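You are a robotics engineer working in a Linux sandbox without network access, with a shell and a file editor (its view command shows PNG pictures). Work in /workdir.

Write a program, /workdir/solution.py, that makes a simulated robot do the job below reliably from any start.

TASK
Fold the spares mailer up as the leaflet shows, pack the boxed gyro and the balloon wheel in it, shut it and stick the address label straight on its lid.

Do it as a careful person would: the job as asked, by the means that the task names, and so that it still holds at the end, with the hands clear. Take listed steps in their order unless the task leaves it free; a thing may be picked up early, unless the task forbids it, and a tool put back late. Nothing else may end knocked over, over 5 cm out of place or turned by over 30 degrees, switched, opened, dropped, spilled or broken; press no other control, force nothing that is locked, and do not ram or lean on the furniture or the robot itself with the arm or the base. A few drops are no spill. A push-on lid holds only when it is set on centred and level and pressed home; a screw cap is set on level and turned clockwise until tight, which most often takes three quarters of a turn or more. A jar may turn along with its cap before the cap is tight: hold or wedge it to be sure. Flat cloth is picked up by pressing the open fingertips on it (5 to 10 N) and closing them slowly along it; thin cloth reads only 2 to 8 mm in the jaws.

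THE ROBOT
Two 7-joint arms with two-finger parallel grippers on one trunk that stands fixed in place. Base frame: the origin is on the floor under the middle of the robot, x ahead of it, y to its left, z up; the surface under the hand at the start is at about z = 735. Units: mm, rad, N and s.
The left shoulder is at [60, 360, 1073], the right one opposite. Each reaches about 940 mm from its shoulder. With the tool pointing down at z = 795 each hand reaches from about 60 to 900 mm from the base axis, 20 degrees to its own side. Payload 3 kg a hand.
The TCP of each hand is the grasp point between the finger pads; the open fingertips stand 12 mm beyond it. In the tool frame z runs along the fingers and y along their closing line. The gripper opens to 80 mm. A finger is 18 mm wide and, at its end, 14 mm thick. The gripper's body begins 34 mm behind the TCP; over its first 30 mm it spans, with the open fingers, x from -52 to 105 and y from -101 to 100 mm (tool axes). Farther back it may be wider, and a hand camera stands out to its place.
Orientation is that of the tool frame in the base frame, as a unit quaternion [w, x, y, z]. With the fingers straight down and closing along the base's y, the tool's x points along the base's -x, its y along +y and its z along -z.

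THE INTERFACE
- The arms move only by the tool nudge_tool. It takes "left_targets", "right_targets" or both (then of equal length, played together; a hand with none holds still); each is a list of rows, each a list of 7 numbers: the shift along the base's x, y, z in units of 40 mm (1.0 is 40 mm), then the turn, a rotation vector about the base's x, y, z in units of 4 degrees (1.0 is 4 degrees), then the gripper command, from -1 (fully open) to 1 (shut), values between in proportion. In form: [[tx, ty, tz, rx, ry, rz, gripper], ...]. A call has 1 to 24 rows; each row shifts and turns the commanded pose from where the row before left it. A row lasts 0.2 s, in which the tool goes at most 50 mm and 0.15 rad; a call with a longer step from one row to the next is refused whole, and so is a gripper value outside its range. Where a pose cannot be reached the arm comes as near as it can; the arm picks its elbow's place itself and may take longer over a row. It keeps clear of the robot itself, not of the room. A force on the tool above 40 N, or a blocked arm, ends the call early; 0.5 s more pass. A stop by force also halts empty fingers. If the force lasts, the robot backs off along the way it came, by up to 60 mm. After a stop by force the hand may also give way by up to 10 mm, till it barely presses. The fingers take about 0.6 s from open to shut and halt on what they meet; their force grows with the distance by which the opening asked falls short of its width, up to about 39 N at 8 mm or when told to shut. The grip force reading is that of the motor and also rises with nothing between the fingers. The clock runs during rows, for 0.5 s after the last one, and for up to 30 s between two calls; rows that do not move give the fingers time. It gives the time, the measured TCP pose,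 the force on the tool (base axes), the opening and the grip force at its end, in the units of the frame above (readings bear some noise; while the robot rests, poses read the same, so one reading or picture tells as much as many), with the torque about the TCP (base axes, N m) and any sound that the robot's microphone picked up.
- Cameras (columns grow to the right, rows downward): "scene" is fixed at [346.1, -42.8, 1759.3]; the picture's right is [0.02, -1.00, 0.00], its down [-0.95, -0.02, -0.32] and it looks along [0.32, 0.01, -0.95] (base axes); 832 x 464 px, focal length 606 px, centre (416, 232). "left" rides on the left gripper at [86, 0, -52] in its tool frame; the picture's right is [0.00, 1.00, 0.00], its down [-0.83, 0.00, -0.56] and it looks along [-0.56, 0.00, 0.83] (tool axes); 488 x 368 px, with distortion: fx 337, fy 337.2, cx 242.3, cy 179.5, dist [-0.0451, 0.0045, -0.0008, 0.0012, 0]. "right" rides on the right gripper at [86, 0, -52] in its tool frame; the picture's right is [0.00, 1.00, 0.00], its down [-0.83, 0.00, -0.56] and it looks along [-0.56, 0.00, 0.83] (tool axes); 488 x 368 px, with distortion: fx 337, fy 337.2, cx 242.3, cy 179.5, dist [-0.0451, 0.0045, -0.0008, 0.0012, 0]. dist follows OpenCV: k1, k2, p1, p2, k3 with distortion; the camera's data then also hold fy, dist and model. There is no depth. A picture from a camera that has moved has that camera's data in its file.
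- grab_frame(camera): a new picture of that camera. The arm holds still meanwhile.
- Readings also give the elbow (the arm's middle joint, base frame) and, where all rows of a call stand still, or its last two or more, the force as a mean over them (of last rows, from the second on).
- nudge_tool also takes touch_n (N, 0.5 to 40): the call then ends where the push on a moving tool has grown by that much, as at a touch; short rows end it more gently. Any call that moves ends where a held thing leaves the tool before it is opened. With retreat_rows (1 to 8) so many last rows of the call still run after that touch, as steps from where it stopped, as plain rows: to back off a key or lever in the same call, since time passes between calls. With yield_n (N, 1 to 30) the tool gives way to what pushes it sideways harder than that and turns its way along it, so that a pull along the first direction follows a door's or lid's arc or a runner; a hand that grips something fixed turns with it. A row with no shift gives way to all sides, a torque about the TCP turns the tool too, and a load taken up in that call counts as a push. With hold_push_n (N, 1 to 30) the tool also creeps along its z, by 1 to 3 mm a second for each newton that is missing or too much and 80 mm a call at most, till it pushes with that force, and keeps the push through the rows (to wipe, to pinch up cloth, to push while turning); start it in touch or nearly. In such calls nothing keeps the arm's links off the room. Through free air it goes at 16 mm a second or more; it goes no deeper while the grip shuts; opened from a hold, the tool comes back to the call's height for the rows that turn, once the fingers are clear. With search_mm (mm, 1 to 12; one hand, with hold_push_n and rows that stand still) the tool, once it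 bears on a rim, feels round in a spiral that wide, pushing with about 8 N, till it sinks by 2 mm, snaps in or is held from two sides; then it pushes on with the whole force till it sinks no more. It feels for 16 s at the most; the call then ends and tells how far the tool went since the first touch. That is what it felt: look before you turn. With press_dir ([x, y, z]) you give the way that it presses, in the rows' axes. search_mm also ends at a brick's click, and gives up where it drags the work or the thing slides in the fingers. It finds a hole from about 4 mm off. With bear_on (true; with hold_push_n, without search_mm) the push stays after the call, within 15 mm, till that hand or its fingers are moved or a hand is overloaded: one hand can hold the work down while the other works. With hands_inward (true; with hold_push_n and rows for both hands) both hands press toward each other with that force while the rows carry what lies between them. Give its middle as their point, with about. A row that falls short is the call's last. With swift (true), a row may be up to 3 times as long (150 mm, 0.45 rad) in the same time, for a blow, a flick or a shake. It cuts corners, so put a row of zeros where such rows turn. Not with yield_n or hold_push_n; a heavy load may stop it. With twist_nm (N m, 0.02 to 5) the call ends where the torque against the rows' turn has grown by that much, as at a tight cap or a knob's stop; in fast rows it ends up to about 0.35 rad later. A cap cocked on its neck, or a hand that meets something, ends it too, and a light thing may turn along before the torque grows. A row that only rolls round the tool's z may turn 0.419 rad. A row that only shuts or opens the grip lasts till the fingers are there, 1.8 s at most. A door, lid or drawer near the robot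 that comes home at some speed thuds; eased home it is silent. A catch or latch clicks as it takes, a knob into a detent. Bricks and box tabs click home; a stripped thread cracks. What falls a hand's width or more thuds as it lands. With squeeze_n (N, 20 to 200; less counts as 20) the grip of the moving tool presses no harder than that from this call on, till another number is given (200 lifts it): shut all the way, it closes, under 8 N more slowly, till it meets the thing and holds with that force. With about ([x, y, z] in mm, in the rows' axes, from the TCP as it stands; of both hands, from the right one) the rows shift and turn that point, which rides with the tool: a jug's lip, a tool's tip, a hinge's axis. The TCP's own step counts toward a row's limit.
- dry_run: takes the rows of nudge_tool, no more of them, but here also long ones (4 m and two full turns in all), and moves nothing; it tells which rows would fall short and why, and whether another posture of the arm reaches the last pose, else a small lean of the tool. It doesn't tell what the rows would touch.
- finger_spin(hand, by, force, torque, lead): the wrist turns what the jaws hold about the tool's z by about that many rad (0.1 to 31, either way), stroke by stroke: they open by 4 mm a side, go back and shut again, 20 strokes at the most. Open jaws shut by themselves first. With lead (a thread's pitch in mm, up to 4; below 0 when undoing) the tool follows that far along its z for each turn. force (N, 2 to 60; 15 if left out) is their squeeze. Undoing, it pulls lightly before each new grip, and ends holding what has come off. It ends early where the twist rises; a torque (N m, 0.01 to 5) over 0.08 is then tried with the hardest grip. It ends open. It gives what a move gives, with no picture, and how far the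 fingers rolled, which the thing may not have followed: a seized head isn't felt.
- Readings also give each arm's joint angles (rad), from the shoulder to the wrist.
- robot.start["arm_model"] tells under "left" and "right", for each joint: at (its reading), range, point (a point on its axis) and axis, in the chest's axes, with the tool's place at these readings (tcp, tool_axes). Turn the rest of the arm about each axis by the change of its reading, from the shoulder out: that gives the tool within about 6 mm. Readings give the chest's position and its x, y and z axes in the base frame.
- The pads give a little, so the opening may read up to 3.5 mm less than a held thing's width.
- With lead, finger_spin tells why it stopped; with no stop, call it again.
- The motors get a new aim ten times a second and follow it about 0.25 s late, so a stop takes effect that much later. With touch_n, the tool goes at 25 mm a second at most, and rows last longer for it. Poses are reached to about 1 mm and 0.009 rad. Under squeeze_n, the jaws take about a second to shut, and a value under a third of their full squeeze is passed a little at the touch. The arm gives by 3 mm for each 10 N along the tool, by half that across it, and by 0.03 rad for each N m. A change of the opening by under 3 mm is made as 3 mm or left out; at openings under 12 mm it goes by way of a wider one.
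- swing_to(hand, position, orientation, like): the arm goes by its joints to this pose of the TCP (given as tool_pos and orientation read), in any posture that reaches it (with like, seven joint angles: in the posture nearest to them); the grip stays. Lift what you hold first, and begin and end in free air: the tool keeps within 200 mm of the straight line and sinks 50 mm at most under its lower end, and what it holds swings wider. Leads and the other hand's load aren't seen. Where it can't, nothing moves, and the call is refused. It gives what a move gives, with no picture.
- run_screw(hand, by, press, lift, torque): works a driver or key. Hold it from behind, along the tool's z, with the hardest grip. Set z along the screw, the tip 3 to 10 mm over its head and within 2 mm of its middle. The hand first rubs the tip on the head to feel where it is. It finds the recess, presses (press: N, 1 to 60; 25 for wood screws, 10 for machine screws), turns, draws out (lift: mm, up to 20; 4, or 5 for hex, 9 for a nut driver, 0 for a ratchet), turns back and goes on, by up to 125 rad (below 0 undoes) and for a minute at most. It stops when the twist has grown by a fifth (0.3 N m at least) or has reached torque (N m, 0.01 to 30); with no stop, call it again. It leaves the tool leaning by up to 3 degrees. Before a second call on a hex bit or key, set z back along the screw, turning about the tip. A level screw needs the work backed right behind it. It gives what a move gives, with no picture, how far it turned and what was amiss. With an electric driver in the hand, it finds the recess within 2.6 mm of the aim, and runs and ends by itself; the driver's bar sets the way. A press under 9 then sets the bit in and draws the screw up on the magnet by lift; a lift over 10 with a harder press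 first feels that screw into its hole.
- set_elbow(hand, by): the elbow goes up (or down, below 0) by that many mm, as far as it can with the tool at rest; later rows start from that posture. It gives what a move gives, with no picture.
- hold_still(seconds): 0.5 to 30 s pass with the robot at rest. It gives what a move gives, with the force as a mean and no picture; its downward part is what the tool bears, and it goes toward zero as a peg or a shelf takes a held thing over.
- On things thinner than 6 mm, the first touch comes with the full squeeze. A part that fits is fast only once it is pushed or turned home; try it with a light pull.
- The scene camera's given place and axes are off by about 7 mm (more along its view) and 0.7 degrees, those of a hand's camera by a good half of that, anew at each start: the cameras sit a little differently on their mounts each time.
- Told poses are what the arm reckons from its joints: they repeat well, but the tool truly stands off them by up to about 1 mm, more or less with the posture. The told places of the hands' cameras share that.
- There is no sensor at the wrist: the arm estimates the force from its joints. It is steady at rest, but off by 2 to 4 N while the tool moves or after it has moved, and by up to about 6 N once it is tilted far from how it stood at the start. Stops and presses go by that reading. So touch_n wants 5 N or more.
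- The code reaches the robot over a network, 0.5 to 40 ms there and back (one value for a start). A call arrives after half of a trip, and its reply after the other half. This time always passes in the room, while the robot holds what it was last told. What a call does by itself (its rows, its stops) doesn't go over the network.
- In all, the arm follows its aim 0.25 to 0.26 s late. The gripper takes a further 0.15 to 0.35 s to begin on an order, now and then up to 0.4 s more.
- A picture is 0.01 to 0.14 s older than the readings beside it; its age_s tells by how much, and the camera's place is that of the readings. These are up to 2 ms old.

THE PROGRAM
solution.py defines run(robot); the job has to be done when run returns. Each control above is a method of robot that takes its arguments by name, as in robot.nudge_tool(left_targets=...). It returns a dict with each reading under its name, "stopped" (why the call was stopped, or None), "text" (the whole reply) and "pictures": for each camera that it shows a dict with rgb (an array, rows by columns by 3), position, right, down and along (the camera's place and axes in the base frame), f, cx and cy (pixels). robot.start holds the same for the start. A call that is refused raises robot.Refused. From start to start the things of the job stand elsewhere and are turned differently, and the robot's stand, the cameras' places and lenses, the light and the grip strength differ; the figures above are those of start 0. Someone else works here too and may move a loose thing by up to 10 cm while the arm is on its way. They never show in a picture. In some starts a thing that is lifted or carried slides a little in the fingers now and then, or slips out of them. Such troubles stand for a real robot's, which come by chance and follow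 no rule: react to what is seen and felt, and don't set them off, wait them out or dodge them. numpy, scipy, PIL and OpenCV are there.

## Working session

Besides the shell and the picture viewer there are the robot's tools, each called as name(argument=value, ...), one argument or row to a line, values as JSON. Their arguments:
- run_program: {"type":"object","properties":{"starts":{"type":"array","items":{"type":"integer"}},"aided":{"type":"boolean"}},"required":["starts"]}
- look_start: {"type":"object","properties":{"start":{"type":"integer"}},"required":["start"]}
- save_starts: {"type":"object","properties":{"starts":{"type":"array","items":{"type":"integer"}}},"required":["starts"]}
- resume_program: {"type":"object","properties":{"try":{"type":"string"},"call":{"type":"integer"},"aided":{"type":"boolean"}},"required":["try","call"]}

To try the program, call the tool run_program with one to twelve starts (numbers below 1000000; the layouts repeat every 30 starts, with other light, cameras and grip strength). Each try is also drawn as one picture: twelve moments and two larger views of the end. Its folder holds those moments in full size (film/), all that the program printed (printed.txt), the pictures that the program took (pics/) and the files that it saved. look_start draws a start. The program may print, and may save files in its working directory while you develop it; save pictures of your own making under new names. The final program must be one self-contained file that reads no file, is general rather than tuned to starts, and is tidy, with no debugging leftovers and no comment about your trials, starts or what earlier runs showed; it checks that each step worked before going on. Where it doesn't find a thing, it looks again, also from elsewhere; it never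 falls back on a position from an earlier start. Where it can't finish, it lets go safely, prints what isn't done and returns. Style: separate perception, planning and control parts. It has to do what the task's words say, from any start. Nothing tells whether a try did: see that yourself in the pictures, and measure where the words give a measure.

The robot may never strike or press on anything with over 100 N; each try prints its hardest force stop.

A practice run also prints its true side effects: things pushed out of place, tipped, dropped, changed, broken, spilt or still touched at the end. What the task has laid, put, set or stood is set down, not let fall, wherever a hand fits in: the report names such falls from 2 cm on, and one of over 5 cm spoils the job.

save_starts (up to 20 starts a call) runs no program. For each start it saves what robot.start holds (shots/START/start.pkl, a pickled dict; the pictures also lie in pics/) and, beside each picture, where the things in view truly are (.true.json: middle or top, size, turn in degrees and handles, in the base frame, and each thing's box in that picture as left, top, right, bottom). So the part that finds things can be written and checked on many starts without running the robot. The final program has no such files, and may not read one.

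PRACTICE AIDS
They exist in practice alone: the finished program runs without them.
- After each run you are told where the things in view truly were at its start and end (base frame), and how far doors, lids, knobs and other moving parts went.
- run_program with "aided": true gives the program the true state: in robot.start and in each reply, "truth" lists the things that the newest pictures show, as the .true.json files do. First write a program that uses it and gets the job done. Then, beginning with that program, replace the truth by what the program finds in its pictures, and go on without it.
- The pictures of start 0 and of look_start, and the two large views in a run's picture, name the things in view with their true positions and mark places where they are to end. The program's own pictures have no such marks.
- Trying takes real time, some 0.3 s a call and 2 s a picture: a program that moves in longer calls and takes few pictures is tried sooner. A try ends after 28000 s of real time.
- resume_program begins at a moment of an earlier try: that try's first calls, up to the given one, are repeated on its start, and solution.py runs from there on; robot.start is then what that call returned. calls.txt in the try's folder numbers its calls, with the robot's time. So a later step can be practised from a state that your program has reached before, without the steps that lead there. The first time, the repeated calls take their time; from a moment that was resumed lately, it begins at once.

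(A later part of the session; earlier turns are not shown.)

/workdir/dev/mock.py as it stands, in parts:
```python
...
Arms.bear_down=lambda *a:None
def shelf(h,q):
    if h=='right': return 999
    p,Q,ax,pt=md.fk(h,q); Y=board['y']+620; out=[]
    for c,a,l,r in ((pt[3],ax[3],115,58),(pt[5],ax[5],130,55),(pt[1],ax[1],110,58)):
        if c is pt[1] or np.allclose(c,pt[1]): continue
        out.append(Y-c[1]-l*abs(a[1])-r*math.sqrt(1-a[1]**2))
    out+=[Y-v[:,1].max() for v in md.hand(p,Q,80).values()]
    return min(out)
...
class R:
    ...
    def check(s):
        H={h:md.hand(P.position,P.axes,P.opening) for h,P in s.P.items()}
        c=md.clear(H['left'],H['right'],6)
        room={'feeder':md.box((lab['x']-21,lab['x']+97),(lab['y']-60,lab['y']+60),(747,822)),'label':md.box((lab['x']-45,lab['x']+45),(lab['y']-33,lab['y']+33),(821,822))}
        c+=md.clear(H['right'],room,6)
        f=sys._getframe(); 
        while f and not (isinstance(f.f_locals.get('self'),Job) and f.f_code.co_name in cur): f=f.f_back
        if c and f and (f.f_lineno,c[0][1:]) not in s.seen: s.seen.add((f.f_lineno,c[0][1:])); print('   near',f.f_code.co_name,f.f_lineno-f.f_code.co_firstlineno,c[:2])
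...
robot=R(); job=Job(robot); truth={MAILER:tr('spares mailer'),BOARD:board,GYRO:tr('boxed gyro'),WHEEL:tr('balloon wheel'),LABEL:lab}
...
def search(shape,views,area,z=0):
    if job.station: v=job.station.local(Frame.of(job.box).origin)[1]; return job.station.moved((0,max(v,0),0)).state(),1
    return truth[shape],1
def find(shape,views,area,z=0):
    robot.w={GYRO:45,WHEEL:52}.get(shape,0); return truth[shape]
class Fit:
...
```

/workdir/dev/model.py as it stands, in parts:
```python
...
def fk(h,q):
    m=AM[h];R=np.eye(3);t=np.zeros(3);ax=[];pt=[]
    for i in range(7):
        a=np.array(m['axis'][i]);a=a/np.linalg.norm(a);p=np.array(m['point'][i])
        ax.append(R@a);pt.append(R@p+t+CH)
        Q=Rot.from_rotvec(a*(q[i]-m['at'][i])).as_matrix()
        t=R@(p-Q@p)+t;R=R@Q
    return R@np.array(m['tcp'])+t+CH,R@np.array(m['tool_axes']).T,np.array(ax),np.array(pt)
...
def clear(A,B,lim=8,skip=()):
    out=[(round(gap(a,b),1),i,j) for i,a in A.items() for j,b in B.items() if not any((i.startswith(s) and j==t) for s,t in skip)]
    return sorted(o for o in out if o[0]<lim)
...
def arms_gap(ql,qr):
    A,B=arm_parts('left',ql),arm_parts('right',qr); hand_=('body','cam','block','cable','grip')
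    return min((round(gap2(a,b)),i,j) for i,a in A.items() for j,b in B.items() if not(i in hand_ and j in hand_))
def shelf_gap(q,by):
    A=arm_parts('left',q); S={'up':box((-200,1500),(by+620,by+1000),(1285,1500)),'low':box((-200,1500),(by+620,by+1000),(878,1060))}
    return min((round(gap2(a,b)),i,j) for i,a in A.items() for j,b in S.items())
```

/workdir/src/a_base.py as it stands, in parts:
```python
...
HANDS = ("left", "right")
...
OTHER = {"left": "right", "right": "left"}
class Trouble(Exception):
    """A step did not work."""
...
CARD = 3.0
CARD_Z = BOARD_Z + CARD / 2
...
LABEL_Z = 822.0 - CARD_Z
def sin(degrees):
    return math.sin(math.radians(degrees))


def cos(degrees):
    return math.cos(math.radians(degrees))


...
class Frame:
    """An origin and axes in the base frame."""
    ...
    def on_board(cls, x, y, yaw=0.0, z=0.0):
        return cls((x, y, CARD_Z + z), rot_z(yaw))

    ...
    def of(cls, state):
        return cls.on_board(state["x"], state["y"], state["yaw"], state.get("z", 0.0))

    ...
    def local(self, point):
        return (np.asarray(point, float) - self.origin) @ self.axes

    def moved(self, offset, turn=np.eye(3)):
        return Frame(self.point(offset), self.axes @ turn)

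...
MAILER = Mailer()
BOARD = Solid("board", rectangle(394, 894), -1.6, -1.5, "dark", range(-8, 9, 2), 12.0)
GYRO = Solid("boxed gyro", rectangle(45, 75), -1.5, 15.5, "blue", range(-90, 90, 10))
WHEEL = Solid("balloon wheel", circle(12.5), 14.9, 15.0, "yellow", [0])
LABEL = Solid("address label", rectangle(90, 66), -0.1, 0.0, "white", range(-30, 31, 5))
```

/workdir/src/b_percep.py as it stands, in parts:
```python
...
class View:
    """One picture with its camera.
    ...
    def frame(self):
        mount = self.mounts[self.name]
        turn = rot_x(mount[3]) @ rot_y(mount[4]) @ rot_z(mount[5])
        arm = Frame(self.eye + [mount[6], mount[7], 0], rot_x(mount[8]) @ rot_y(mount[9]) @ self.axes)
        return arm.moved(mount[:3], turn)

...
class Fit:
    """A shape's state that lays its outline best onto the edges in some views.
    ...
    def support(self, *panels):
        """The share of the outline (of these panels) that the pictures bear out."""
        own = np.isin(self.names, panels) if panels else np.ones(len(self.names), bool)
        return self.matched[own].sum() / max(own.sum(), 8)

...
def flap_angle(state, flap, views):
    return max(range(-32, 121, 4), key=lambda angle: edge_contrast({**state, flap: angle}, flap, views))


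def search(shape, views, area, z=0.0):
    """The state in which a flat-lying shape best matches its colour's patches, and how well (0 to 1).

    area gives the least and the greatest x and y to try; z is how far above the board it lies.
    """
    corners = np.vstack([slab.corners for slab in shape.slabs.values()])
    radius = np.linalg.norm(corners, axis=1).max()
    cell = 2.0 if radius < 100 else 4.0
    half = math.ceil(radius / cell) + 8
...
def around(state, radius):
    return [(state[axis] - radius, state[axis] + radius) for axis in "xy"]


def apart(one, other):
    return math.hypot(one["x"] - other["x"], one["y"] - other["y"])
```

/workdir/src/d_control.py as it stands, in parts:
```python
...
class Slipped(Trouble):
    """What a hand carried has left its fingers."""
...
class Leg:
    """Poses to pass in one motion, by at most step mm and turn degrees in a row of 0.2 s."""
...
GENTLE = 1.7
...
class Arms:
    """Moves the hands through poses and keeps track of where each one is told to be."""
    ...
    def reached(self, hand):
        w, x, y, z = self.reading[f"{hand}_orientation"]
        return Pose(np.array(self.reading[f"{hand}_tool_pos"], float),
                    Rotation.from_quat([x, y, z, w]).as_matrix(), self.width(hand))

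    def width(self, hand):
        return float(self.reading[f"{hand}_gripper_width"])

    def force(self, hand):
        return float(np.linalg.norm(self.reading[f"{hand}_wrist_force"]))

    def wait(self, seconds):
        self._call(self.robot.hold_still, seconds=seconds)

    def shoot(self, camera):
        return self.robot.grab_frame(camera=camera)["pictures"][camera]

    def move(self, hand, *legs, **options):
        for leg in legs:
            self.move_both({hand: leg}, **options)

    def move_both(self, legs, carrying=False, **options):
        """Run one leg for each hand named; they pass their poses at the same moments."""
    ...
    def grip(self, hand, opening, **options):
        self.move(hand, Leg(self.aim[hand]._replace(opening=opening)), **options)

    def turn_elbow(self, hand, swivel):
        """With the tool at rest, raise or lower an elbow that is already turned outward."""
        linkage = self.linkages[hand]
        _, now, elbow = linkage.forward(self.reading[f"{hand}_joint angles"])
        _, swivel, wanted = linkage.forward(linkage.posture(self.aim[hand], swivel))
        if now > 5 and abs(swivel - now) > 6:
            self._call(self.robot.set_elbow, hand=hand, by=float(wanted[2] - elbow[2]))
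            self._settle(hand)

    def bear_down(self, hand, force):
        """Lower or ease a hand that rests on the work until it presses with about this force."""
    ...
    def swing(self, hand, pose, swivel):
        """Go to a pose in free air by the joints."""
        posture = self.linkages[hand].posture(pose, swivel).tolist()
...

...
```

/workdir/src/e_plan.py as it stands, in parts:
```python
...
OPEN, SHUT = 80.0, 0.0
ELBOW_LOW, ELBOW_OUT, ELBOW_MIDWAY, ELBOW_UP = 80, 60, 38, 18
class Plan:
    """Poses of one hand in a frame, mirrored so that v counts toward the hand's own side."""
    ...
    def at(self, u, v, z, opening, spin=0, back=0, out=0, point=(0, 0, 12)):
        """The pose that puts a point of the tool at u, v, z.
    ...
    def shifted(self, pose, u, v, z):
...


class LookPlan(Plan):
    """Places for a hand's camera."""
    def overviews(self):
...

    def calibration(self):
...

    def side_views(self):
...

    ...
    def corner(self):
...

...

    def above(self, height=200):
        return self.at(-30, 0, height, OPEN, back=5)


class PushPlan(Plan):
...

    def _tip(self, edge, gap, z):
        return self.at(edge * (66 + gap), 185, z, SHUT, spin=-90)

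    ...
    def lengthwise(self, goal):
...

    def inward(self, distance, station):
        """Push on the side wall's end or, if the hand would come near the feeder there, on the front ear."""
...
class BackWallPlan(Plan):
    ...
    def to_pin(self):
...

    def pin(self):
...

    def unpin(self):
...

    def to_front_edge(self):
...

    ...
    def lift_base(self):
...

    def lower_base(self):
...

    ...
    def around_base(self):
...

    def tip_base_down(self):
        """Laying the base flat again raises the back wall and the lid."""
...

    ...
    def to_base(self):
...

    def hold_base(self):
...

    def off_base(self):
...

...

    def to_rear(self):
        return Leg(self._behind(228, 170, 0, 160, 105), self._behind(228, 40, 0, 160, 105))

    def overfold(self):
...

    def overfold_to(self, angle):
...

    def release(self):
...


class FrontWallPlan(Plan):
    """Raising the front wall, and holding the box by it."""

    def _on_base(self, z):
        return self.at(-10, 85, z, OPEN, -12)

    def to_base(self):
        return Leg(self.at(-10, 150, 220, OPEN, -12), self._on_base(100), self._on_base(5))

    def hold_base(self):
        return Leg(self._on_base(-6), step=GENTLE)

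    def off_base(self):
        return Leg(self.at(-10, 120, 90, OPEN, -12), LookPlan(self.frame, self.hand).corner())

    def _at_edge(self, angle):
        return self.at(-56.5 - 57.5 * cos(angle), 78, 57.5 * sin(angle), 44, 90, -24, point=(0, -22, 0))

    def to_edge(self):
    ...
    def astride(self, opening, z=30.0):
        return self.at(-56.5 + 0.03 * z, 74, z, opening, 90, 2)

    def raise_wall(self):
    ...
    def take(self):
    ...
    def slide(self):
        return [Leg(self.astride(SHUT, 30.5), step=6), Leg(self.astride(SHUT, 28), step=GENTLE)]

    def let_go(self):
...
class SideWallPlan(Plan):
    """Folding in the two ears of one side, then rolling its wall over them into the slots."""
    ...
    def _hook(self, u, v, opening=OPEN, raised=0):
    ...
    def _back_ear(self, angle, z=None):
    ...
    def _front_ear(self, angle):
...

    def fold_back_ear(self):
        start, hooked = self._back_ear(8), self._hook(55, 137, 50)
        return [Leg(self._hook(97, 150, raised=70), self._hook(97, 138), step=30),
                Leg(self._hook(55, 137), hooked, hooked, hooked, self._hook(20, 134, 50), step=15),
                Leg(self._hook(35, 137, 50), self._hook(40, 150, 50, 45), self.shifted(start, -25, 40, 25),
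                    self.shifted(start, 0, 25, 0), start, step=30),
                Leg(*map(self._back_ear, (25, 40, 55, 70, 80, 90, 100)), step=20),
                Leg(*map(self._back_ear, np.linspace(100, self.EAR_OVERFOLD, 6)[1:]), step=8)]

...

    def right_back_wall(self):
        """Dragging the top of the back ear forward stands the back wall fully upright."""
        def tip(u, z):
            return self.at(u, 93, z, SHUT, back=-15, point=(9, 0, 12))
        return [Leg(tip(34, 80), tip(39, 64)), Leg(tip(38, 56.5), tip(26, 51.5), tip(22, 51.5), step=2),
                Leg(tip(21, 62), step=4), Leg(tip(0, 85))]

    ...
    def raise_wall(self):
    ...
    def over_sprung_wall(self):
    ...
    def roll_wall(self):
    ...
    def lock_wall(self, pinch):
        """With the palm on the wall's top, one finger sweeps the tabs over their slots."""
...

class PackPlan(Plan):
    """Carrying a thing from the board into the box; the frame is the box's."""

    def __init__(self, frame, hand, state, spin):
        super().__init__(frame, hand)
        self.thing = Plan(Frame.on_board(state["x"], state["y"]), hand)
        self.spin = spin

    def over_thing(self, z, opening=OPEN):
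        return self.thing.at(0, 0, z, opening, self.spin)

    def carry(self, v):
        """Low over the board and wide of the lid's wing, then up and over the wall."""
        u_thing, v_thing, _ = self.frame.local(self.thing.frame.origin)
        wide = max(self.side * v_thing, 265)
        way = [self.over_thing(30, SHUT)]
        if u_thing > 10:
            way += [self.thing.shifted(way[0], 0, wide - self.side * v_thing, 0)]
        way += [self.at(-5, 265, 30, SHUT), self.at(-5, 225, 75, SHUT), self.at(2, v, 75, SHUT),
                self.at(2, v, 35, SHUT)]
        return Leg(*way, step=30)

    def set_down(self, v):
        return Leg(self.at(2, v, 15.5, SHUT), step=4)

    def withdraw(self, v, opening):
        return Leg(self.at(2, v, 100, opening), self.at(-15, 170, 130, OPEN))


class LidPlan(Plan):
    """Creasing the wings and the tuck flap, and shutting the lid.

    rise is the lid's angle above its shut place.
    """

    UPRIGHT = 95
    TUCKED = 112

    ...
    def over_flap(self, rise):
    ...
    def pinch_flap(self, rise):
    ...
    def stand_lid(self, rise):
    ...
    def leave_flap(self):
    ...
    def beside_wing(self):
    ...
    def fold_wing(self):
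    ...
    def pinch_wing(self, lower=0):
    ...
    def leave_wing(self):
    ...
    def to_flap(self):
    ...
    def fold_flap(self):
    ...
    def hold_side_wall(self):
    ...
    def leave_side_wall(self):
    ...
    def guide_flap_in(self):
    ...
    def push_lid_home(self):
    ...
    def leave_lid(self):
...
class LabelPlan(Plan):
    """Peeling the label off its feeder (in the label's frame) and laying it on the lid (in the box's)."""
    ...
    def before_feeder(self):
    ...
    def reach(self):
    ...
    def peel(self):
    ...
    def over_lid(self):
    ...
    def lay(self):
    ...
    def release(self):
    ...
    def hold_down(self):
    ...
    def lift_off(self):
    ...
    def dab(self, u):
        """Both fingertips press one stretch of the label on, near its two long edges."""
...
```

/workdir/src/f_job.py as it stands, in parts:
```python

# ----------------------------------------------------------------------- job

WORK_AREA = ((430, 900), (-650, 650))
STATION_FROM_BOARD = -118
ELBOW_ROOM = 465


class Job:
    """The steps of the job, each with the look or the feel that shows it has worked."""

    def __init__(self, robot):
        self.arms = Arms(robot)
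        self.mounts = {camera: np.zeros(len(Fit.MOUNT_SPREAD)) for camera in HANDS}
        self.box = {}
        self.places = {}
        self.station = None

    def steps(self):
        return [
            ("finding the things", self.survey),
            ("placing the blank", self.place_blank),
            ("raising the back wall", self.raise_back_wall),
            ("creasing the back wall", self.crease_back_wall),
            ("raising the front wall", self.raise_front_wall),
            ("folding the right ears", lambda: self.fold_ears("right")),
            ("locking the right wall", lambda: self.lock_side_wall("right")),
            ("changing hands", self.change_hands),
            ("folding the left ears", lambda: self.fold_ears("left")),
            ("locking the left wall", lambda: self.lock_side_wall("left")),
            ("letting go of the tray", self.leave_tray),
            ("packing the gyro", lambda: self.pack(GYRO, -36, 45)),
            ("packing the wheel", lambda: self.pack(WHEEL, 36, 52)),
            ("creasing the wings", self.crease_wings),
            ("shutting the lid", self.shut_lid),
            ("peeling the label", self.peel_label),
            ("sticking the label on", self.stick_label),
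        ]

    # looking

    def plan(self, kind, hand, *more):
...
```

```bash
cd /workdir && python3 - <<'E'
p='src/e_plan.py'; s=open(p).read()
s=s.replace('''        return self.at(-56.5 + 0.03 * z, 74, z, opening, 90, 2)''','''        return self.at(-56.5 + 0.03 * z, self.GRIP_AT[self.hand], z, opening, 90, 2)''')
s=s.replace('''        return self.at(-56.5 - 57.5 * cos(angle), 78, 57.5 * sin(angle), 44, 90, -24, point=(0, -22, 0))''','''        return self.at(-56.5 - 57.5 * cos(angle), self.GRIP_AT[self.hand], 57.5 * sin(angle), 44, 90, -24,
                       point=(0, -22, 0))''')
s=s.replace('''    """Raising the front wall, and holding the box by it."""
''','''    """Raising the front wall, and holding the box by it."""

    GRIP_AT = {"left": 80, "right": 68}
''')
s=s.replace('''        return Leg(self.at(-10, 120, 90, OPEN, -12), LookPlan(self.frame, self.hand).corner())''','''        return Leg(self.at(-10, 120, 90, OPEN, -12), self.at(-30, 170, 130, OPEN, 40))''')
s=s.replace('''        return [Leg(self.astride(SHUT, 30.5), step=6), Leg(self.astride(SHUT, 28), step=GENTLE)]''','''        return [Leg(self.astride(SHUT, 30.5), step=10), Leg(self.astride(SHUT, 28), step=GENTLE)]''')
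s=s.replace('''    def _tip(self, edge, gap, z):''','''    def _tip(self, edge, gap, z):''')
a=s.index('class PackPlan'); b=s.index('class LidPlan')
s=s[:a]+'''class PackPlan(Plan):
    """Carrying a thing from the board into the box; the frame is the box's."""

    def __init__(self, frame, hand, shape, state):
        super().__init__(frame, hand)
        self.thing = Plan(Frame.on_board(state["x"], state["y"]), hand)
        self.spin = (110 - state["yaw"]) % 180 - 20 if shape is GYRO else 0

    def over_thing(self, z, opening=OPEN):
        return self.thing.at(0, 0, z, opening, self.spin)

    def hover(self):
        return Leg(self.over_thing(150), self.over_thing(60))

    def descend(self):
        return Leg(self.over_thing(25), self.over_thing(4), step=12)

    def carry(self, v):
        """Low over the board and wide of the lid's wing, then up and over the wall."""
        u_thing, v_thing, _ = self.frame.local(self.thing.frame.origin)
        wide = max(self.side * v_thing, 265)
        way = [self.over_thing(30, SHUT)]
        if u_thing > 10:
            way += [self.thing.shifted(way[0], 0, wide - self.side * v_thing, 0)]
        way += [self.at(-5, 265, 30, SHUT), self.at(-5, 215, 78, SHUT), self.at(2, v, 78, SHUT),
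                self.at(2, v, 35, SHUT)]
        return Leg(*way, step=30)

    def set_down(self, v):
        return Leg(self.at(2, v, 15.5, SHUT), step=4)

    def withdraw(self, v, opening):
        return Leg(self.at(2, v, 100, opening))


'''+s[b:]
open(p,'w').write(s)

open('src/f_job.py','w').write('''

# ----------------------------------------------------------------------- job

WORK_AREA = ((430, 900), (-650, 650))
STATION_FROM_BOARD = -118
TRIES = 3


class Job:
    """The steps of the job, each with the look or the feel that shows it has worked.

    The right arm works with its elbow out, which keeps its wrist bent and the arms apart. The left
    one has a shelf beside it and keeps its elbow up.
    """

    def __init__(self, robot):
        self.arms = Arms(robot)
        self.mounts = {camera: np.zeros(len(Fit.MOUNT_SPREAD)) for camera in HANDS}
        self.box = {}
        self.packed = {}
        self.station = None

    def steps(self):
        return [
            ("finding the things", self.survey),
            ("placing the blank", self.place_blank),
            ("raising the back wall", self.raise_back_wall),
            ("creasing the back wall", self.crease_back_wall),
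            ("raising the front wall", self.raise_front_wall),
            ("taking it in the left hand", self.hold_for_right_side),
            ("folding the right ears", lambda: self.fold_ears("right")),
            ("locking the right wall", lambda: self.lock_side_wall("right")),
            ("taking it in the right hand", self.hold_for_left_side),
            ("folding the left ears", lambda: self.fold_ears("left")),
            ("locking the left wall", lambda: self.lock_side_wall("left")),
            ("letting go of the tray", self.leave_tray),
            ("packing the gyro", lambda: self.pack(GYRO, 45)),
            ("packing the wheel", lambda: self.pack(WHEEL, 52)),
            ("creasing the wings", self.crease_wings),
            ("shutting the lid", self.shut_lid),
            ("peeling the label", self.peel_label),
            ("sticking the label on", self.stick_label),
        ]

    # looking

    def plan(self, kind, hand, *more):
        return kind(Frame.of(self.box), hand, *more)

    def look(self, *hands):
        self.arms.wait(0.5)
        return [View(hand, self.arms.shoot(hand), self.mounts) for hand in hands]

    def look_from(self, poses):
        self.arms.move_both({hand: Leg(pose) for hand, pose in poses.items()})
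        return self.look(*poses)

    def look_around(self, hands, *places):
        """Views of the mailer from some of a LookPlan's places."""
        return [view for place in places
                for view in self.look_from({hand: place(self.plan(LookPlan, hand)) for hand in hands})]

    def track(self, views, loose=(), reach=12):
        """Bring the mailer's state up to date; loose gives the creases whose angles are in doubt."""
        fit = Fit(MAILER, self.box, {"x": 8, "y": 8, "yaw": 3, **dict(loose)}, views, reach)
        if fit.support() < 0.25:
            raise Trouble("the mailer is not where or how it should be")
        self.box = fit.state
        return fit

    def track_blank(self, views):
        self.box = search(MAILER, views, around(self.box, 130))[0]
        self.track(views)

    # the flat blank

    def survey(self):
        front = Frame.on_board(565, 0)
        views = []
        for poses in zip(*(LookPlan(front, hand).overviews() for hand in HANDS)):
            views += self.look_from(dict(zip(HANDS, poses)))
            blank, score = search(MAILER, views, WORK_AREA)
            if score > 0.3:
                break
        else:
            raise Trouble("the mailer was not found")
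        self.box = blank
        for poses in zip(*(self.plan(LookPlan, hand).calibration() for hand in HANDS)):
            views += self.look_from(dict(zip(HANDS, poses)))
        fit = Fit(MAILER, blank, {"x": 20, "y": 20, "yaw": 5}, views, 20, HANDS)
        board = find(BOARD, views, around(blank, 200))
        if fit.support() < 0.5 or board is None:
            raise Trouble("the mailer and its board could not be made out")
        self.box, self.station = fit.state, Frame.of(board).moved((STATION_FROM_BOARD, 0, 0))

    def place_blank(self):
        """Push the blank until its front wall overhangs the board, where a finger gets under it."""
        for _ in range(2 * TRIES):
            u, v, _ = self.station.local(Frame.of(self.box).origin)
            if abs(v) > 30:
                hand = "left" if v > 0 else "right"
                self.arms.move(hand, *self.plan(PushPlan, hand).inward(abs(v), self.station))
            elif -10 < u < 6 and abs(self.box["yaw"] - self.station.state()["yaw"]) < 3:
                return
            else:
                self.push_lengthwise(self.station.moved((0, v, 0)))
            self.track_blank(self.look_around(HANDS, LookPlan.corner))
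        raise Trouble("the blank would not slide into place")

    def push_lengthwise(self, goal):
        plans = {hand: self.plan(PushPlan, hand) for hand in HANDS}
        self.arms.move_both({hand: plans[hand].hover(goal) for hand in HANDS})
        self.arms.wait(0.5)
        if Fit(MAILER, self.box, {"x": 1, "y": 1}, self.look(*HANDS), 3).support() < 0.3:
            self.arms.move_both({hand: Leg(plans[hand].hover(goal).poses[0]) for hand in HANDS})
            return
        for legs in zip(*(plans[hand].lengthwise(goal) for hand in HANDS)):
            self.arms.move_both(dict(zip(HANDS, legs)))

    def raise_back_wall(self):
        arms = self.arms
        aloft = self.plan(LookPlan, "right").aloft()
        arms.move("right", Leg(aloft))
        arms.swing("right", aloft, ELBOW_MIDWAY)
        front, rear = self.plan(BackWallPlan, "right"), self.plan(BackWallPlan, "left")
        arms.move_both({"right": front.to_front_edge(), "left": rear.to_pin()})
        arms.move("left", rear.pin())
        arms.move("right", *front.lift_base())
        arms.wait(5)
        arms.move("right", front.lower_base())
        arms.move_both({"right": front.around_base(), "left": rear.unpin()})
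        arms.move("right", *front.tip_base_down())
        self.box["back"] = 48
        self.track(self.look(*HANDS), {"back": 8, "lid": 3}, 20)
        if self.box["back"] < 30:
            raise Trouble("the back wall did not come up")

    def crease_back_wall(self):
        """Card springs back, so the wall is folded far over to come to rest upright."""
        arms = self.arms
        for _ in range(TRIES):
            front, rear = self.plan(BackWallPlan, "right"), self.plan(BackWallPlan, "left")
            arms.move_both({"right": front.to_base(), "left": rear.to_rear()})
            arms.move("right", front.hold_base())
            arms.bear_down("right", 23)
            arms.move("left", *rear.overfold())
            for angle in (165, 170):
                if arms.force("left") < 30:
                    arms.move("left", rear.overfold_to(angle))
                    arms.wait(1)
            arms.wait(9)
            arms.move("left", *rear.release())
            arms.move("right", front.off_base())
            self.box.update({"back": 89, "lid": -23, "left back ear": -30, "right back ear": -30})
            self.track(self.look(*HANDS), {"back": 5, "lid": 10, "left back ear": 10, "right back ear": 10})
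            if self.box["back"] > 81:
                return
            arms.move("left", rear.around_lid())
        raise Trouble("the back wall does not stay upright")

    # the tray

    def raise_front_wall(self):
        arms = self.arms
        holder, lifter = self.plan(FrontWallPlan, "left"), self.plan(FrontWallPlan, "right")
        arms.move_both({"right": lifter.to_edge(), "left": holder.to_base()})
        arms.move("left", holder.hold_base())
        arms.bear_down("left", 22)
        arms.move("right", *lifter.raise_wall())
        arms.bear_down("left", 14)
        arms.grip("right", SHUT)
        self.check_wall_grip("right")
        arms.move("left", holder.off_base())
        self.box["front"] = 90
        self.slide_box("right", 0, 0)

    def check_wall_grip(self, hand):
        if not 0.5 < self.arms.width(hand) < 6:
            raise Trouble("the front wall is not between the fingers")

    def slide_box(self, holder, u, v):
        """The hand that holds the front wall slides the box to u, v from the station and presses it down."""
        self.box.update(self.station.moved((u, v, 0)).state())
        self.arms.move(holder, *self.plan(FrontWallPlan, holder).slide())
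        self.arms.bear_down(holder, 15)

    def hand_over(self, hand):
        self.arms.move(hand, *self.plan(FrontWallPlan, hand).take())
        self.check_wall_grip(hand)
        self.arms.move(OTHER[hand], *self.plan(FrontWallPlan, OTHER[hand]).let_go())

    def hold_for_right_side(self):
        self.hand_over("left")
        self.slide_box("left", 0, 0)

    def hold_for_left_side(self):
        """The left wrist stays bent without the elbow going far out if the box stands farther off."""
        self.arms.turn_elbow("right", ELBOW_OUT)
        self.hand_over("right")
        x, y, _ = self.station.origin
        self.slide_box("right", np.clip(np.interp(y, (-150, 0), (640, 680)) - x, 0, 150), -80)
        aloft = self.plan(LookPlan, "left").aloft()
        self.arms.move("left", Leg(aloft))
        self.arms.swing("left", aloft, np.interp(y, (-150, 100), (8, 25)))

    def fold_ears(self, hand):
        arms = self.arms
        self.track(self.look_around([hand], LookPlan.beside, LookPlan.corner), {"lid": 5, "back": 2})
        ears = {f"{hand} back ear": SideWallPlan.back_ear, f"{hand} front ear": SideWallPlan.front_ear}
        standing_out = list(ears)
        for _ in range(TRIES):
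            if hand == "right":
                arms.turn_elbow(hand, ELBOW_OUT)
            plan = self.plan(SideWallPlan, hand)
            for ear in standing_out:
                fold, leave = ears[ear](plan)
                arms.move(hand, *fold)
                arms.wait(6)
                arms.move(hand, *leave)
            arms.move(hand, *plan.right_back_wall())
            self.box.update({"back": 90, **dict.fromkeys(ears, 93)})
            views = self.look_around([hand], LookPlan.corner)
            self.track(views, reach=6)
            standing_out = [ear for ear in ears if flap_angle(self.box, ear, views) < 70]
            if not standing_out:
                return
        raise Trouble(f"the {standing_out[0]} does not stay folded in")

    def lock_side_wall(self, hand):
        arms = self.arms
        if hand == "right":
            arms.turn_elbow(hand, ELBOW_OUT)
        arms.move(hand, *self.plan(SideWallPlan, hand).raise_wall())
        for _ in range(TRIES):
            plan = self.plan(SideWallPlan, hand)
            arms.move(hand, *plan.roll_wall())
            arms.move(hand, *plan.lock_wall(arms.reached(hand)))
            self.box.update({f"{hand} {panel}": 90 for panel in ("front ear", "back ear", "outer", "top", "inner")})
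            views = self.look_around([hand], LookPlan.corner)
            if stands_upright(self.box, f"{hand} outer", views):
                self.track(views, reach=6)
                return
            arms.move(hand, *plan.over_sprung_wall())
        raise Trouble(f"the {hand} wall does not lock")

    def leave_tray(self):
        aloft = self.plan(LookPlan, "left").aloft()
        self.arms.move("left", Leg(aloft))
        self.arms.swing("left", aloft, -8)
        self.slide_box("right", 0, 5)
        self.arms.move("right", *self.plan(FrontWallPlan, "right").let_go())
        self.track(self.look_around(HANDS, LookPlan.corner, LookPlan.beside), {"lid": 5})

    # the contents

    def locate(self, shape, hand, z=0.0):
        """Look for a thing on one side of the board, from one place after another."""
        views = []
        for pose in LookPlan(self.station, hand).side_views():
            views += self.look_from({hand: pose})
            state = find(shape, views, WORK_AREA, z)
            if state is not None:
                return state
        raise Trouble(f"the {shape.name} was not found")

    def hover_over(self, shape):
        """Bring the left hand over a thing, following it until it is seen to lie still there."""
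        state = self.locate(shape, "left")
        for _ in range(2 * TRIES):
            plan = self.plan(PackPlan, "left", shape, state)
            self.arms.move("left", plan.hover())
            self.arms.wait(0.5)
            seen = find(shape, self.look("left"), around(state, 40))
            if seen is None:
                self.arms.move("left", Leg(plan.over_thing(150)))
                state = self.locate(shape, "left")
            elif apart(seen, state) < 5:
                return self.plan(PackPlan, "left", shape, seen)
            else:
                state = seen
        raise Trouble(f"the {shape.name} does not stay in one place")

    def pack(self, shape, width):
        arms, hand = self.arms, "left"
        box = Frame.of(self.box)
        taken = [box.local(Frame.of(state).origin)[1] for state in self.packed.values()]
        v = 38 if taken and taken[0] < 0 else -36
        for _ in range(TRIES + 1):
            plan = self.hover_over(shape)
            arms.move(hand, plan.descend(), touch_n=15)
            arms.grip(hand, SHUT, squeeze_n=40)
            arms.wait(0.5)
            try:
                if abs(arms.width(hand) - width) > 6:
                    raise Slipped("it is not between the fingers")
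                arms.move(hand, plan.carry(v), carrying=True)
                arms.move(hand, plan.set_down(v), touch_n=12)
            except Slipped:
                pass
            arms.grip(hand, width + 9, squeeze_n=200)
            arms.lift(hand, CARD_Z + 120)
            seen = find(shape, self.look_around([hand], LookPlan.above), around(self.box, 75), CARD)
            if seen is not None and np.all(np.abs(box.local(Frame.of(seen).origin)[:2]) < (45, 80)):
                self.packed[shape.name] = seen
                return
        raise Trouble(f"the {shape.name} could not be put in")

    # the lid

    def crease_wings(self):
        arms = self.arms
        self.track(self.look_around(HANDS, LookPlan.beside), {"lid": 5})
        left, right = self.plan(LidPlan, "left"), self.plan(LidPlan, "right")
        rise = 180 - self.box["back"] - self.box["lid"]
        arms.turn_elbow("right", ELBOW_MIDWAY)
        arms.move_both({"left": left.beside_wing(), "right": right.over_flap(rise)})
        arms.move("right", *right.pinch_flap(rise), right.stand_lid(rise))
        arms.move("left", *left.fold_wing(), Leg(left.pinch_wing()))
        loosen, leave = right.leave_flap()
        arms.move("right", loosen)
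        arms.move("left", Leg(left.pinch_wing(lower=6), step=GENTLE))
        arms.move("right", leave, Leg(right.beside_wing().poses[-1]))
        arms.turn_elbow("right", ELBOW_UP)
        arms.move("right", *right.fold_wing(), Leg(right.pinch_wing()))
        arms.wait(5)
        arms.move("right", *right.leave_wing())
        self.look("right")
        arms.turn_elbow("right", ELBOW_LOW)
        arms.move("right", right.to_flap())
        arms.turn_elbow("right", ELBOW_OUT)
        arms.move("right", *right.fold_flap())
        arms.move("left", *left.leave_wing())
        self.look("left")
        self.box.update({"lid": -4, "tuck": 107, "left wing": 103, "right wing": 103})

    def shut_lid(self):
        arms = self.arms
        self.track(self.look_around(["left"], LookPlan.beside, LookPlan.corner), {"lid": 3})
        left, right = self.plan(LidPlan, "left"), self.plan(LidPlan, "right")
        arms.move("left", *left.hold_side_wall())
        arms.move("right", *right.guide_flap_in(), *right.push_lid_home())
        arms.wait(2)
        arms.move("right", right.leave_lid())
        arms.move("left", left.leave_side_wall())
        self.box.update({"lid": 91, "tuck": 88})
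        self.track(self.look_around(HANDS, LookPlan.beside, LookPlan.corner), {"lid": 5})
        if self.box["back"] + self.box["lid"] < 172:
            raise Trouble("the lid does not stay shut")

    # the label

    def peel_label(self):
        arms, hand = self.arms, "right"
        state = self.locate(LABEL, hand, LABEL_Z)
        feeder = Frame.on_board(state["x"], state["y"], state["yaw"])
        views = self.look_from({hand: LookPlan(feeder, hand).above()})
        views += self.look_from({hand: Plan(feeder, hand).at(-20, 20, 220, 40, 90)})
        state = find(LABEL, views, around(state, 30), LABEL_Z) or state
        plan = LabelPlan(Frame.on_board(state["x"], state["y"], state["yaw"]), hand)
        arms.move(hand, Leg(plan.at(-90, 60, 220, 40, 90, -10)))
        arms.swing(hand, plan.before_feeder(), 50)
        arms.move(hand, *plan.reach())
        self.look(hand)
        arms.grip(hand, SHUT)
        arms.move(hand, *plan.peel(), carrying=True)
        self.look(hand)

    def stick_label(self):
        arms = self.arms
        left, right = self.plan(LabelPlan, "left"), self.plan(LabelPlan, "right")
        arms.move("right", right.over_lid(), carrying=True)
        self.look_around(["left"], LookPlan.behind)
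        arms.move("right", *right.lay())
        self.look("left")
        arms.move("left", *left.hold_down())
        arms.move("right", *right.release())
        arms.move("left", left.lift_off())
        arms.move("right", Leg(right.at(-90, 220, 200, OPEN, 90, -30)))
        self.look_around(["left"], LookPlan.above)
        for u in (34, 11, -11, -34):
            arms.move("left", *left.dab(u))
        self.look_around(["left"], LookPlan.above, LookPlan.corner)

    def give_up(self):
        """Let go where the hands are and lift them clear."""
        for hand in HANDS:
            try:
                self.arms.grip(hand, min(self.arms.width(hand) + 20, OPEN), squeeze_n=200)
                self.arms.lift(hand, CARD_Z + 250)
            except Trouble as trouble:
                print(f"The {hand} hand could not be lifted clear: {trouble}.")


def run(robot):
    job = Job(robot)
    steps = job.steps()
    for index, (name, step) in enumerate(steps):
        try:
            step()
        except Trouble as trouble:
            print(f"Stopped while {name}: {trouble}.")
            print("Not done:", ", ".join(name for name, _ in steps[index:]))
            job.give_up()
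            return
    print("The mailer is packed, shut and labelled.")
''')

p='src/e_plan.py'; s=open(p).read()
a=s.index('    def fold_back_ear'); b=s.index('    def right_back_wall')
s=s[:a]+'''    def back_ear(self):
        """The legs that fold the back ear far over, and those that leave it."""
        start, hooked = self._back_ear(8), self._hook(55, 137, 50)
        fold = [Leg(self._hook(97, 150, raised=70), self._hook(97, 138), step=30),
                Leg(self._hook(55, 137), hooked, hooked, hooked, self._hook(20, 134, 50), step=15),
                Leg(self._hook(35, 137, 50), self._hook(40, 150, 50, 45), self.shifted(start, -25, 40, 25),
                    self.shifted(start, 0, 25, 0), start, step=30),
                Leg(*map(self._back_ear, (25, 40, 55, 70, 80, 90, 100)), step=20),
                Leg(*map(self._back_ear, np.linspace(100, self.EAR_OVERFOLD, 6)[1:]), step=8)]
        arc = [self._back_ear(angle, 12) for angle in (140, 125, 110, 95)]
        return fold, [Leg(*arc, self.shifted(arc[-1], -5, 25, 0), step=12),
                      Leg(self.shifted(self._back_ear(70), -10, 40, 10))]

    def front_ear(self):
        start = self._front_ear(0)
        fold = [Leg(self.shifted(start, 40, 35, 55)),
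                Leg(self.shifted(start, 20, 35, 0), self.shifted(start, -8, 35, 0),
                    self.shifted(start, -8, 0, 0), step=30),
                Leg(*map(self._front_ear, np.linspace(0, self.EAR_OVERFOLD, 13)), step=20)]
        arc = [self._front_ear(angle) for angle in (140, 125, 110, 95, 80, 70)]
        return fold, [Leg(*arc, self.shifted(arc[-1], 10, 30, 10), step=20)]

'''+s[b:]
s=s.replace('''    def above(self, height=200):
        return self.at(-30, 0, height, OPEN, back=5)
''','''    def above(self):
        return self.at(-20, 0, 170, OPEN, back=8)

    def behind(self):
        return self.at(90, 70, 200, OPEN, 150)
''')
s=s.replace('''    def to_rear(self):''','''    def around_lid(self):
        return Leg(self.at(205, 200, 240, OPEN, 160))

    def to_rear(self):''')
s=s.replace('''
    def withdraw(self, v, opening):
        return Leg(self.at(2, v, 100, opening))
''','')
open(p,'w').write(s)

p='src/d_control.py'; s=open(p).read()
s=s.replace('''    def turn_elbow(''','''    def lift(self, hand, height):
        pose = self.aim[hand]
        self.move(hand, Leg(pose._replace(position=np.maximum(pose.position, (-np.inf, -np.inf, height))), step=20))

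    def turn_elbow(''')
open(p,'w').write(s)

p='src/b_percep.py'; s=open(p).read()
s=s.replace('''def search(shape, views, area, z=0.0):''','''def stands_upright(state, wall, views):
    fit = Fit(MAILER, state, {"x": 2, "y": 2, "yaw": 1, wall: 20}, views, 20)
    return fit.state[wall] > 80 and fit.support(wall) > 0.3


def search(shape, views, area, z=0.0):''')
open(p,'w').write(s)

p='dev/mock.py'; s=open(p).read()
s=s.replace('''def shelf(h,q):
    if h=='right': return 999''','''def shelf(h,q):
    if h=='right': return 999
    return md.shelf_gap(q,board['y'])[0] if md.fk(h,q)[3][:,1].max()>board['y']+400 else 60''')
s=s.replace('''        c+=md.clear(H['right'],room,6)''','''        c+=md.clear(H['right'],room,6)
        g=md.arms_gap(s.q['left'],s.q['right']); c+=[g] if g[0]<8 else []''')
s=s.replace('''def find(shape,views,area,z=0):
''','''flap_angle=lambda *a:90
stands_upright=lambda *a:True
def find(shape,views,area,z=0):
    if z==CARD: robot.w=0; return {**job.box,'y':job.box['y']-30}
''')
s=s.replace("max(v,0),0)","v*(abs(v)<30),0)")
open(p,'w').write(s)
E
cd dev && for s in 3 19; do python3 mock.py $s; done
```

```text
finding the things       t= 10  | l q6  0.78 sw  -0..  6 lim 0.79(4) shelf   18 | r q6  0.67 sw  -2..  1 lim 0.60(4) 
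placing the blank        t= 25  | l q6  0.53 sw  -6..  3 lim 0.06(7) shelf   58 | r q6  0.35 sw  -2..  1 lim 0.47(7) 
raising the back wall    t= 58  | l q6  0.77 sw   3.. 37 lim 0.40(2) shelf   57 | r q6 -0.58 sw -110..132 lim 0.00(7) 
creasing the back wall   t= 93  | l q6  0.88 sw   8.. 35 lim 0.53(2) shelf   33 | r q6 -0.58 sw -51..164 lim 0.00(5) 
raising the front wall   t=110  | l q6  0.54 sw   4.. 10 lim 0.82(4) shelf   35 | r q6 -0.58 sw 164..164 lim 0.00(1) 
taking it in the left hand t=117  | l q6  0.64 sw  10.. 20 lim 0.82(4) shelf   53 | r q6 -0.58 sw 164..164 lim 0.00(1) 
folding the right ears   t=168  |                                                 | r q6 -0.58 sw  62..164 lim 0.00(1) 
locking the right wall   t=203  |                                                 | r q6  0.74 sw  49.. 68 lim 0.44(2) 
taking it in the right hand t=218  | l q6  0.64 sw  11.. 20 lim 0.73(4) shelf   31 | r q6  1.09 sw  61.. 64 lim 0.47(4) 
folding the left ears    t=268  | l q6 -0.01 sw -25.. 36 lim 0.57(6) shelf   42 |                                                
locking the left wall    t=301  | l q6  0.53 sw -21..  2 lim 0.52(2) shelf   60 |                                                
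letting go of the tray   t=317  | l q6  0.73 sw  -8.. -3 lim 0.81(4) shelf   59 | r q6  1.09 sw  58.. 66 lim 0.48(4) 
packing the gyro         t=339  | l q6  0.45 sw -19.. -3 lim 0.75(4) shelf   55 |                                                
packing the wheel        t=355  | l q6  0.42 sw -18.. -7 lim 0.73(4) shelf   60 |                                                
creasing the wings       t=409  | l q6  0.66 sw -15..  1 lim 0.80(4) shelf   59 | r q6  0.84 sw  18.. 75 lim 0.33(2) 
shutting the lid         t=443  | l q6  0.44 sw  -6..  0 lim 0.71(4) shelf   58 | r q6  0.88 sw  49.. 58 lim 0.52(4) 
peeling the label        t=465  |                                                 | r q6  0.32 sw  43.. 62 lim 0.34(5) 
sticking the label on    t=519  | l q6  0.74 sw -17..  5 lim 0.80(2) shelf   60 | r q6  0.35 sw  46.. 57 lim 0.09(4) 
finding the things       t= 10  | l q6  0.68 sw  -2..  3 lim 0.62(4) shelf   60 | r q6  0.74 sw  -0..  3 lim 0.84(4) 
placing the blank        t= 25  | l q6  0.36 sw   1..  3 lim 0.31(7) shelf   60 | r q6  0.49 sw  -7..  1 lim 0.14(7) 
raising the back wall    t= 58  | l q6  0.65 sw   2.. 34 lim 0.66(4) shelf   60 | r q6  0.48 sw  -0.. 53 lim 0.00(7) 
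creasing the back wall   t= 93  | l q6  0.77 sw   3.. 33 lim 0.72(2) shelf   60 | r q6  0.90 sw  44.. 51 lim 0.22(7) 
raising the front wall   t=110  | l q6  0.38 sw  -6.. 15 lim 0.47(4) shelf   60 | r q6  0.95 sw  43.. 56 lim 0.60(2) 
taking it in the left hand t=117  | l q6  0.46 sw   6.. 19 lim 0.41(4) shelf   60 | r q6  1.02 sw  53.. 56 lim 0.60(2) 
folding the right ears   t=168  |                                                 | r q6  0.62 sw  45.. 79 lim 0.22(2) 
locking the right wall   t=203  |                                                 | r q6  0.67 sw  54.. 67 lim 0.41(2) 
taking it in the right hand t=219  | l q6  0.46 sw -30.. 19 lim 0.40(4) shelf   60 | r q6  1.17 sw  62.. 67 lim 0.39(2) 
folding the left ears    t=268  | l q6 -0.09 sw  -8.. 57 lim 0.46(2) shelf   60 |                                                
locking the left wall    t=302  | l q6  0.50 sw   4.. 26 lim 0.88(2) shelf   60 |                                                
letting go of the tray   t=318  | l q6  0.65 sw  -6..  9 lim 0.50(4) shelf   60 | r q6  1.17 sw  60.. 67 lim 0.40(2) 
packing the gyro         t=343  | l q6  0.43 sw -21..  1 lim 0.56(4) shelf   60 |                                                
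packing the wheel        t=359  | l q6  0.43 sw -20.. -6 lim 0.56(4) shelf   60 |                                                
creasing the wings       t=413  | l q6  0.72 sw -25..  2 lim 0.60(4) shelf   60 | r q6  0.41 sw  19.. 72 lim 0.36(2) 
shutting the lid         t=448  | l q6  0.52 sw -25..  5 lim 0.46(4) shelf   60 | r q6  1.00 sw  45.. 58 lim 0.64(2) 
peeling the label        t=469  |                                                 | r q6  0.74 sw  42.. 58 lim 0.41(5) 
sticking the label on    t=524  | l q6  0.65 sw -31.. -8 lim 0.51(4) shelf   60 | r q6  0.78 sw  49.. 57 lim 0.35(4) 
```

```bash
cd /workdir/dev && for s in 3 19; do python3 mock.py $s q | grep -E "raise_back_wall|fold_ears|hold_for_left" | awk '/raise_back/ || /hold_for_left/ || /\(.l/' | cut -c1-200| sed 's/[][(),]//g'; done
```

```text
18 raise_back_wall:3 'r' -0.14 -0.21 0.04 2.36 0.01 0.99 -0.8 -1 999
19 raise_back_wall:6 'l' 0.22 1.27 0.68 0.97 -0.28 1.32 -2.5 37 60 'r' -2.86 -0.32 2.86 2.62 -2.42 0.19 2.08 -5 999
20 raise_back_wall:6 'l' 0.24 1.3 0.67 0.94 -0.29 1.31 -2.51 37 60 'r' -2.86 -0.41 2.86 2.56 -2.45 0.22 2.08 -7 999
21 raise_back_wall:7 'l' 0.25 1.33 0.67 0.92 -0.29 1.31 -2.51 37 60
22 raise_back_wall:8 'r' -2.86 -0.24 2.86 2.6 -2.29 0.12 2.08 -4 999
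23 raise_back_wall:8 'r' -2.86 -0.29 2.83 2.36 -1.71 -0.41 1.9 -5 999
24 raise_back_wall:8 'r' -2.71 -0.47 2.67 2.07 -1.85 -0.53 2.08 -12 999
26 raise_back_wall:10 'r' -2.42 -0.18 2.6 2.85 -0.56 -0.38 0.84 -5 999
27 raise_back_wall:11 'l' 0.13 0.85 0.55 1.17 -0.43 1.23 -2.22 23 58 'r' -2.21 -1.73 1.09 2.61 -0.55 3.12 2.08 -102 999
28 raise_back_wall:12 'r' -0.73 -1.73 2.15 3.04 2.86 3.12 2.08 -110 999
29 raise_back_wall:12 'r' -2.61 -0.33 2.77 2.0 2.86 -0.58 2.08 -7 999
106 hold_for_left_side:7 'l' 0.01 0.44 0.6 1.6 -0.26 1.18 -0.03 15 43
107 fold_ears:2 'l' 0.19 0.64 0.46 1.54 -0.31 1.04 -0.83 16 60
109 fold_ears:2 'l' 0.34 0.59 0.32 1.63 -0.22 0.96 0.04 10 60
111 fold_ears:11 'l' 0.1 1.11 0.58 1.49 -0.32 0.26 -0.94 30 59
112 fold_ears:11 'l' -0.01 1.07 0.7 1.64 -0.28 0.38 -1.0 35 59
113 fold_ears:11 'l' 1.03 0.99 -0.52 1.62 0.24 0.22 0.59 -25 60
114 fold_ears:11 'l' 1.09 0.96 -0.47 1.62 0.26 0.36 0.63 -22 60
115 fold_ears:11 'l' 1.05 1.09 -0.46 1.39 0.25 0.46 0.67 -24 60
117 fold_ears:13 'l' 1.06 0.94 -0.45 1.7 0.27 0.29 0.59 -21 60
118 fold_ears:13 'l' 1.05 0.85 -0.48 1.79 0.25 0.25 0.54 -21 60
119 fold_ears:11 'l' 0.97 0.66 -0.39 1.85 0.28 0.57 0.44 -14 60
120 fold_ears:11 'l' 1.04 0.73 -0.35 1.89 0.31 0.46 0.51 -14 60
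121 fold_ears:11 'l' 0.9 0.97 -0.27 1.35 0.34 0.92 0.52 -13 60
123 fold_ears:13 'l' 0.96 0.79 -0.35 1.74 0.3 0.55 0.47 -14 60
124 fold_ears:14 'l' 0.96 1.05 -0.4 1.2 0.24 0.75 0.62 -20 60
125 fold_ears:14 'l' 0.99 1.03 -0.4 1.28 0.24 0.69 0.63 -20 60
126 fold_ears:14 'l' 1.0 1.01 -0.41 1.3 0.24 0.7 0.63 -20 60
127 fold_ears:14 'l' 1.05 0.91 -0.43 1.41 0.23 0.69 0.65 -19 60
128 fold_ears:16 'l' 0.83 0.58 -0.25 1.63 0.17 0.95 -0.18 -8 60
18 raise_back_wall:3 'r' 0.35 -0.09 0.05 2.23 0.01 1.0 -0.31 0 999
19 raise_back_wall:6 'l' -0.33 0.97 0.73 1.62 -0.35 1.15 -2.69 34 60 'r' 0.16 0.65 0.65 2.28 -1.67 0.62 2.08 22 999
20 raise_back_wall:6 'l' -0.31 1.01 0.72 1.61 -0.36 1.13 -2.7 34 60 'r' 0.11 0.78 0.68 2.23 -1.78 0.68 2.08 27 999
21 raise_back_wall:7 'l' -0.3 1.03 0.71 1.6 -0.37 1.11 -2.7 34 60
22 raise_back_wall:8 'r' -0.3 0.92 1.12 2.3 -1.78 0.98 2.04 46 999
23 raise_back_wall:8 'r' -0.59 0.95 1.25 2.16 -1.72 0.65 1.81 51 999
24 raise_back_wall:8 'r' -0.53 1.03 1.2 2.0 -1.65 0.66 1.66 53 999
26 raise_back_wall:10 'r' -0.5 0.88 1.23 2.31 -1.8 0.77 2.01 47 999
27 raise_back_wall:11 'l' -0.41 0.62 0.7 1.61 -0.44 1.07 -2.47 22 60 'r' -0.4 0.92 1.37 1.99 -1.11 1.16 1.45 52 999
28 raise_back_wall:12 'r' -0.23 1.07 1.08 2.08 -1.4 0.94 1.69 52 999
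29 raise_back_wall:12 'r' -0.8 0.92 1.53 2.29 -1.06 1.14 0.67 53 999
106 hold_for_left_side:7 'l' -2.0 -0.54 1.95 1.77 0.53 1.2 -0.9 -30 60
107 fold_ears:2 'l' -0.69 0.73 1.07 1.78 -0.73 1.09 -0.92 36 60
109 fold_ears:2 'l' -0.61 0.6 0.95 1.91 -0.61 0.95 -0.06 28 60
111 fold_ears:11 'l' -0.63 1.25 0.95 1.7 -0.86 0.44 -0.97 53 60
112 fold_ears:11 'l' -0.72 1.23 1.02 1.84 -0.78 0.6 -1.03 56 60
113 fold_ears:11 'l' 0.34 0.77 -0.19 1.89 -0.56 -0.02 0.81 -8 60
114 fold_ears:11 'l' 0.37 0.71 -0.1 1.98 -0.54 0.09 0.83 -4 60
115 fold_ears:11 'l' 0.38 0.8 -0.07 1.84 -0.51 0.16 0.83 -3 60
117 fold_ears:13 'l' 0.32 0.72 -0.11 2.01 -0.55 0.05 0.8 -4 60
118 fold_ears:13 'l' 0.25 0.65 -0.09 2.04 -0.57 0.04 0.75 -3 60
119 fold_ears:11 'l' -0.08 0.5 0.28 2.11 -0.36 0.44 0.48 8 60
120 fold_ears:11 'l' 0.06 0.55 0.19 2.21 -0.46 0.29 0.65 6 60
121 fold_ears:11 'l' 0.06 0.73 0.32 1.82 -0.3 0.71 0.55 12 60
123 fold_ears:13 'l' 0.01 0.62 0.23 2.04 -0.42 0.39 0.56 8 60
124 fold_ears:14 'l' 0.19 0.74 0.18 1.73 -0.46 0.48 0.7 7 60
125 fold_ears:14 'l' 0.21 0.72 0.17 1.79 -0.48 0.43 0.74 6 60
126 fold_ears:14 'l' 0.2 0.7 0.17 1.8 -0.47 0.44 0.73 6 60
127 fold_ears:14 'l' 0.2 0.61 0.19 1.9 -0.47 0.44 0.74 6 60
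128 fold_ears:16 'l' -0.23 0.43 0.51 1.93 -0.27 0.85 -0.27 12 60
```

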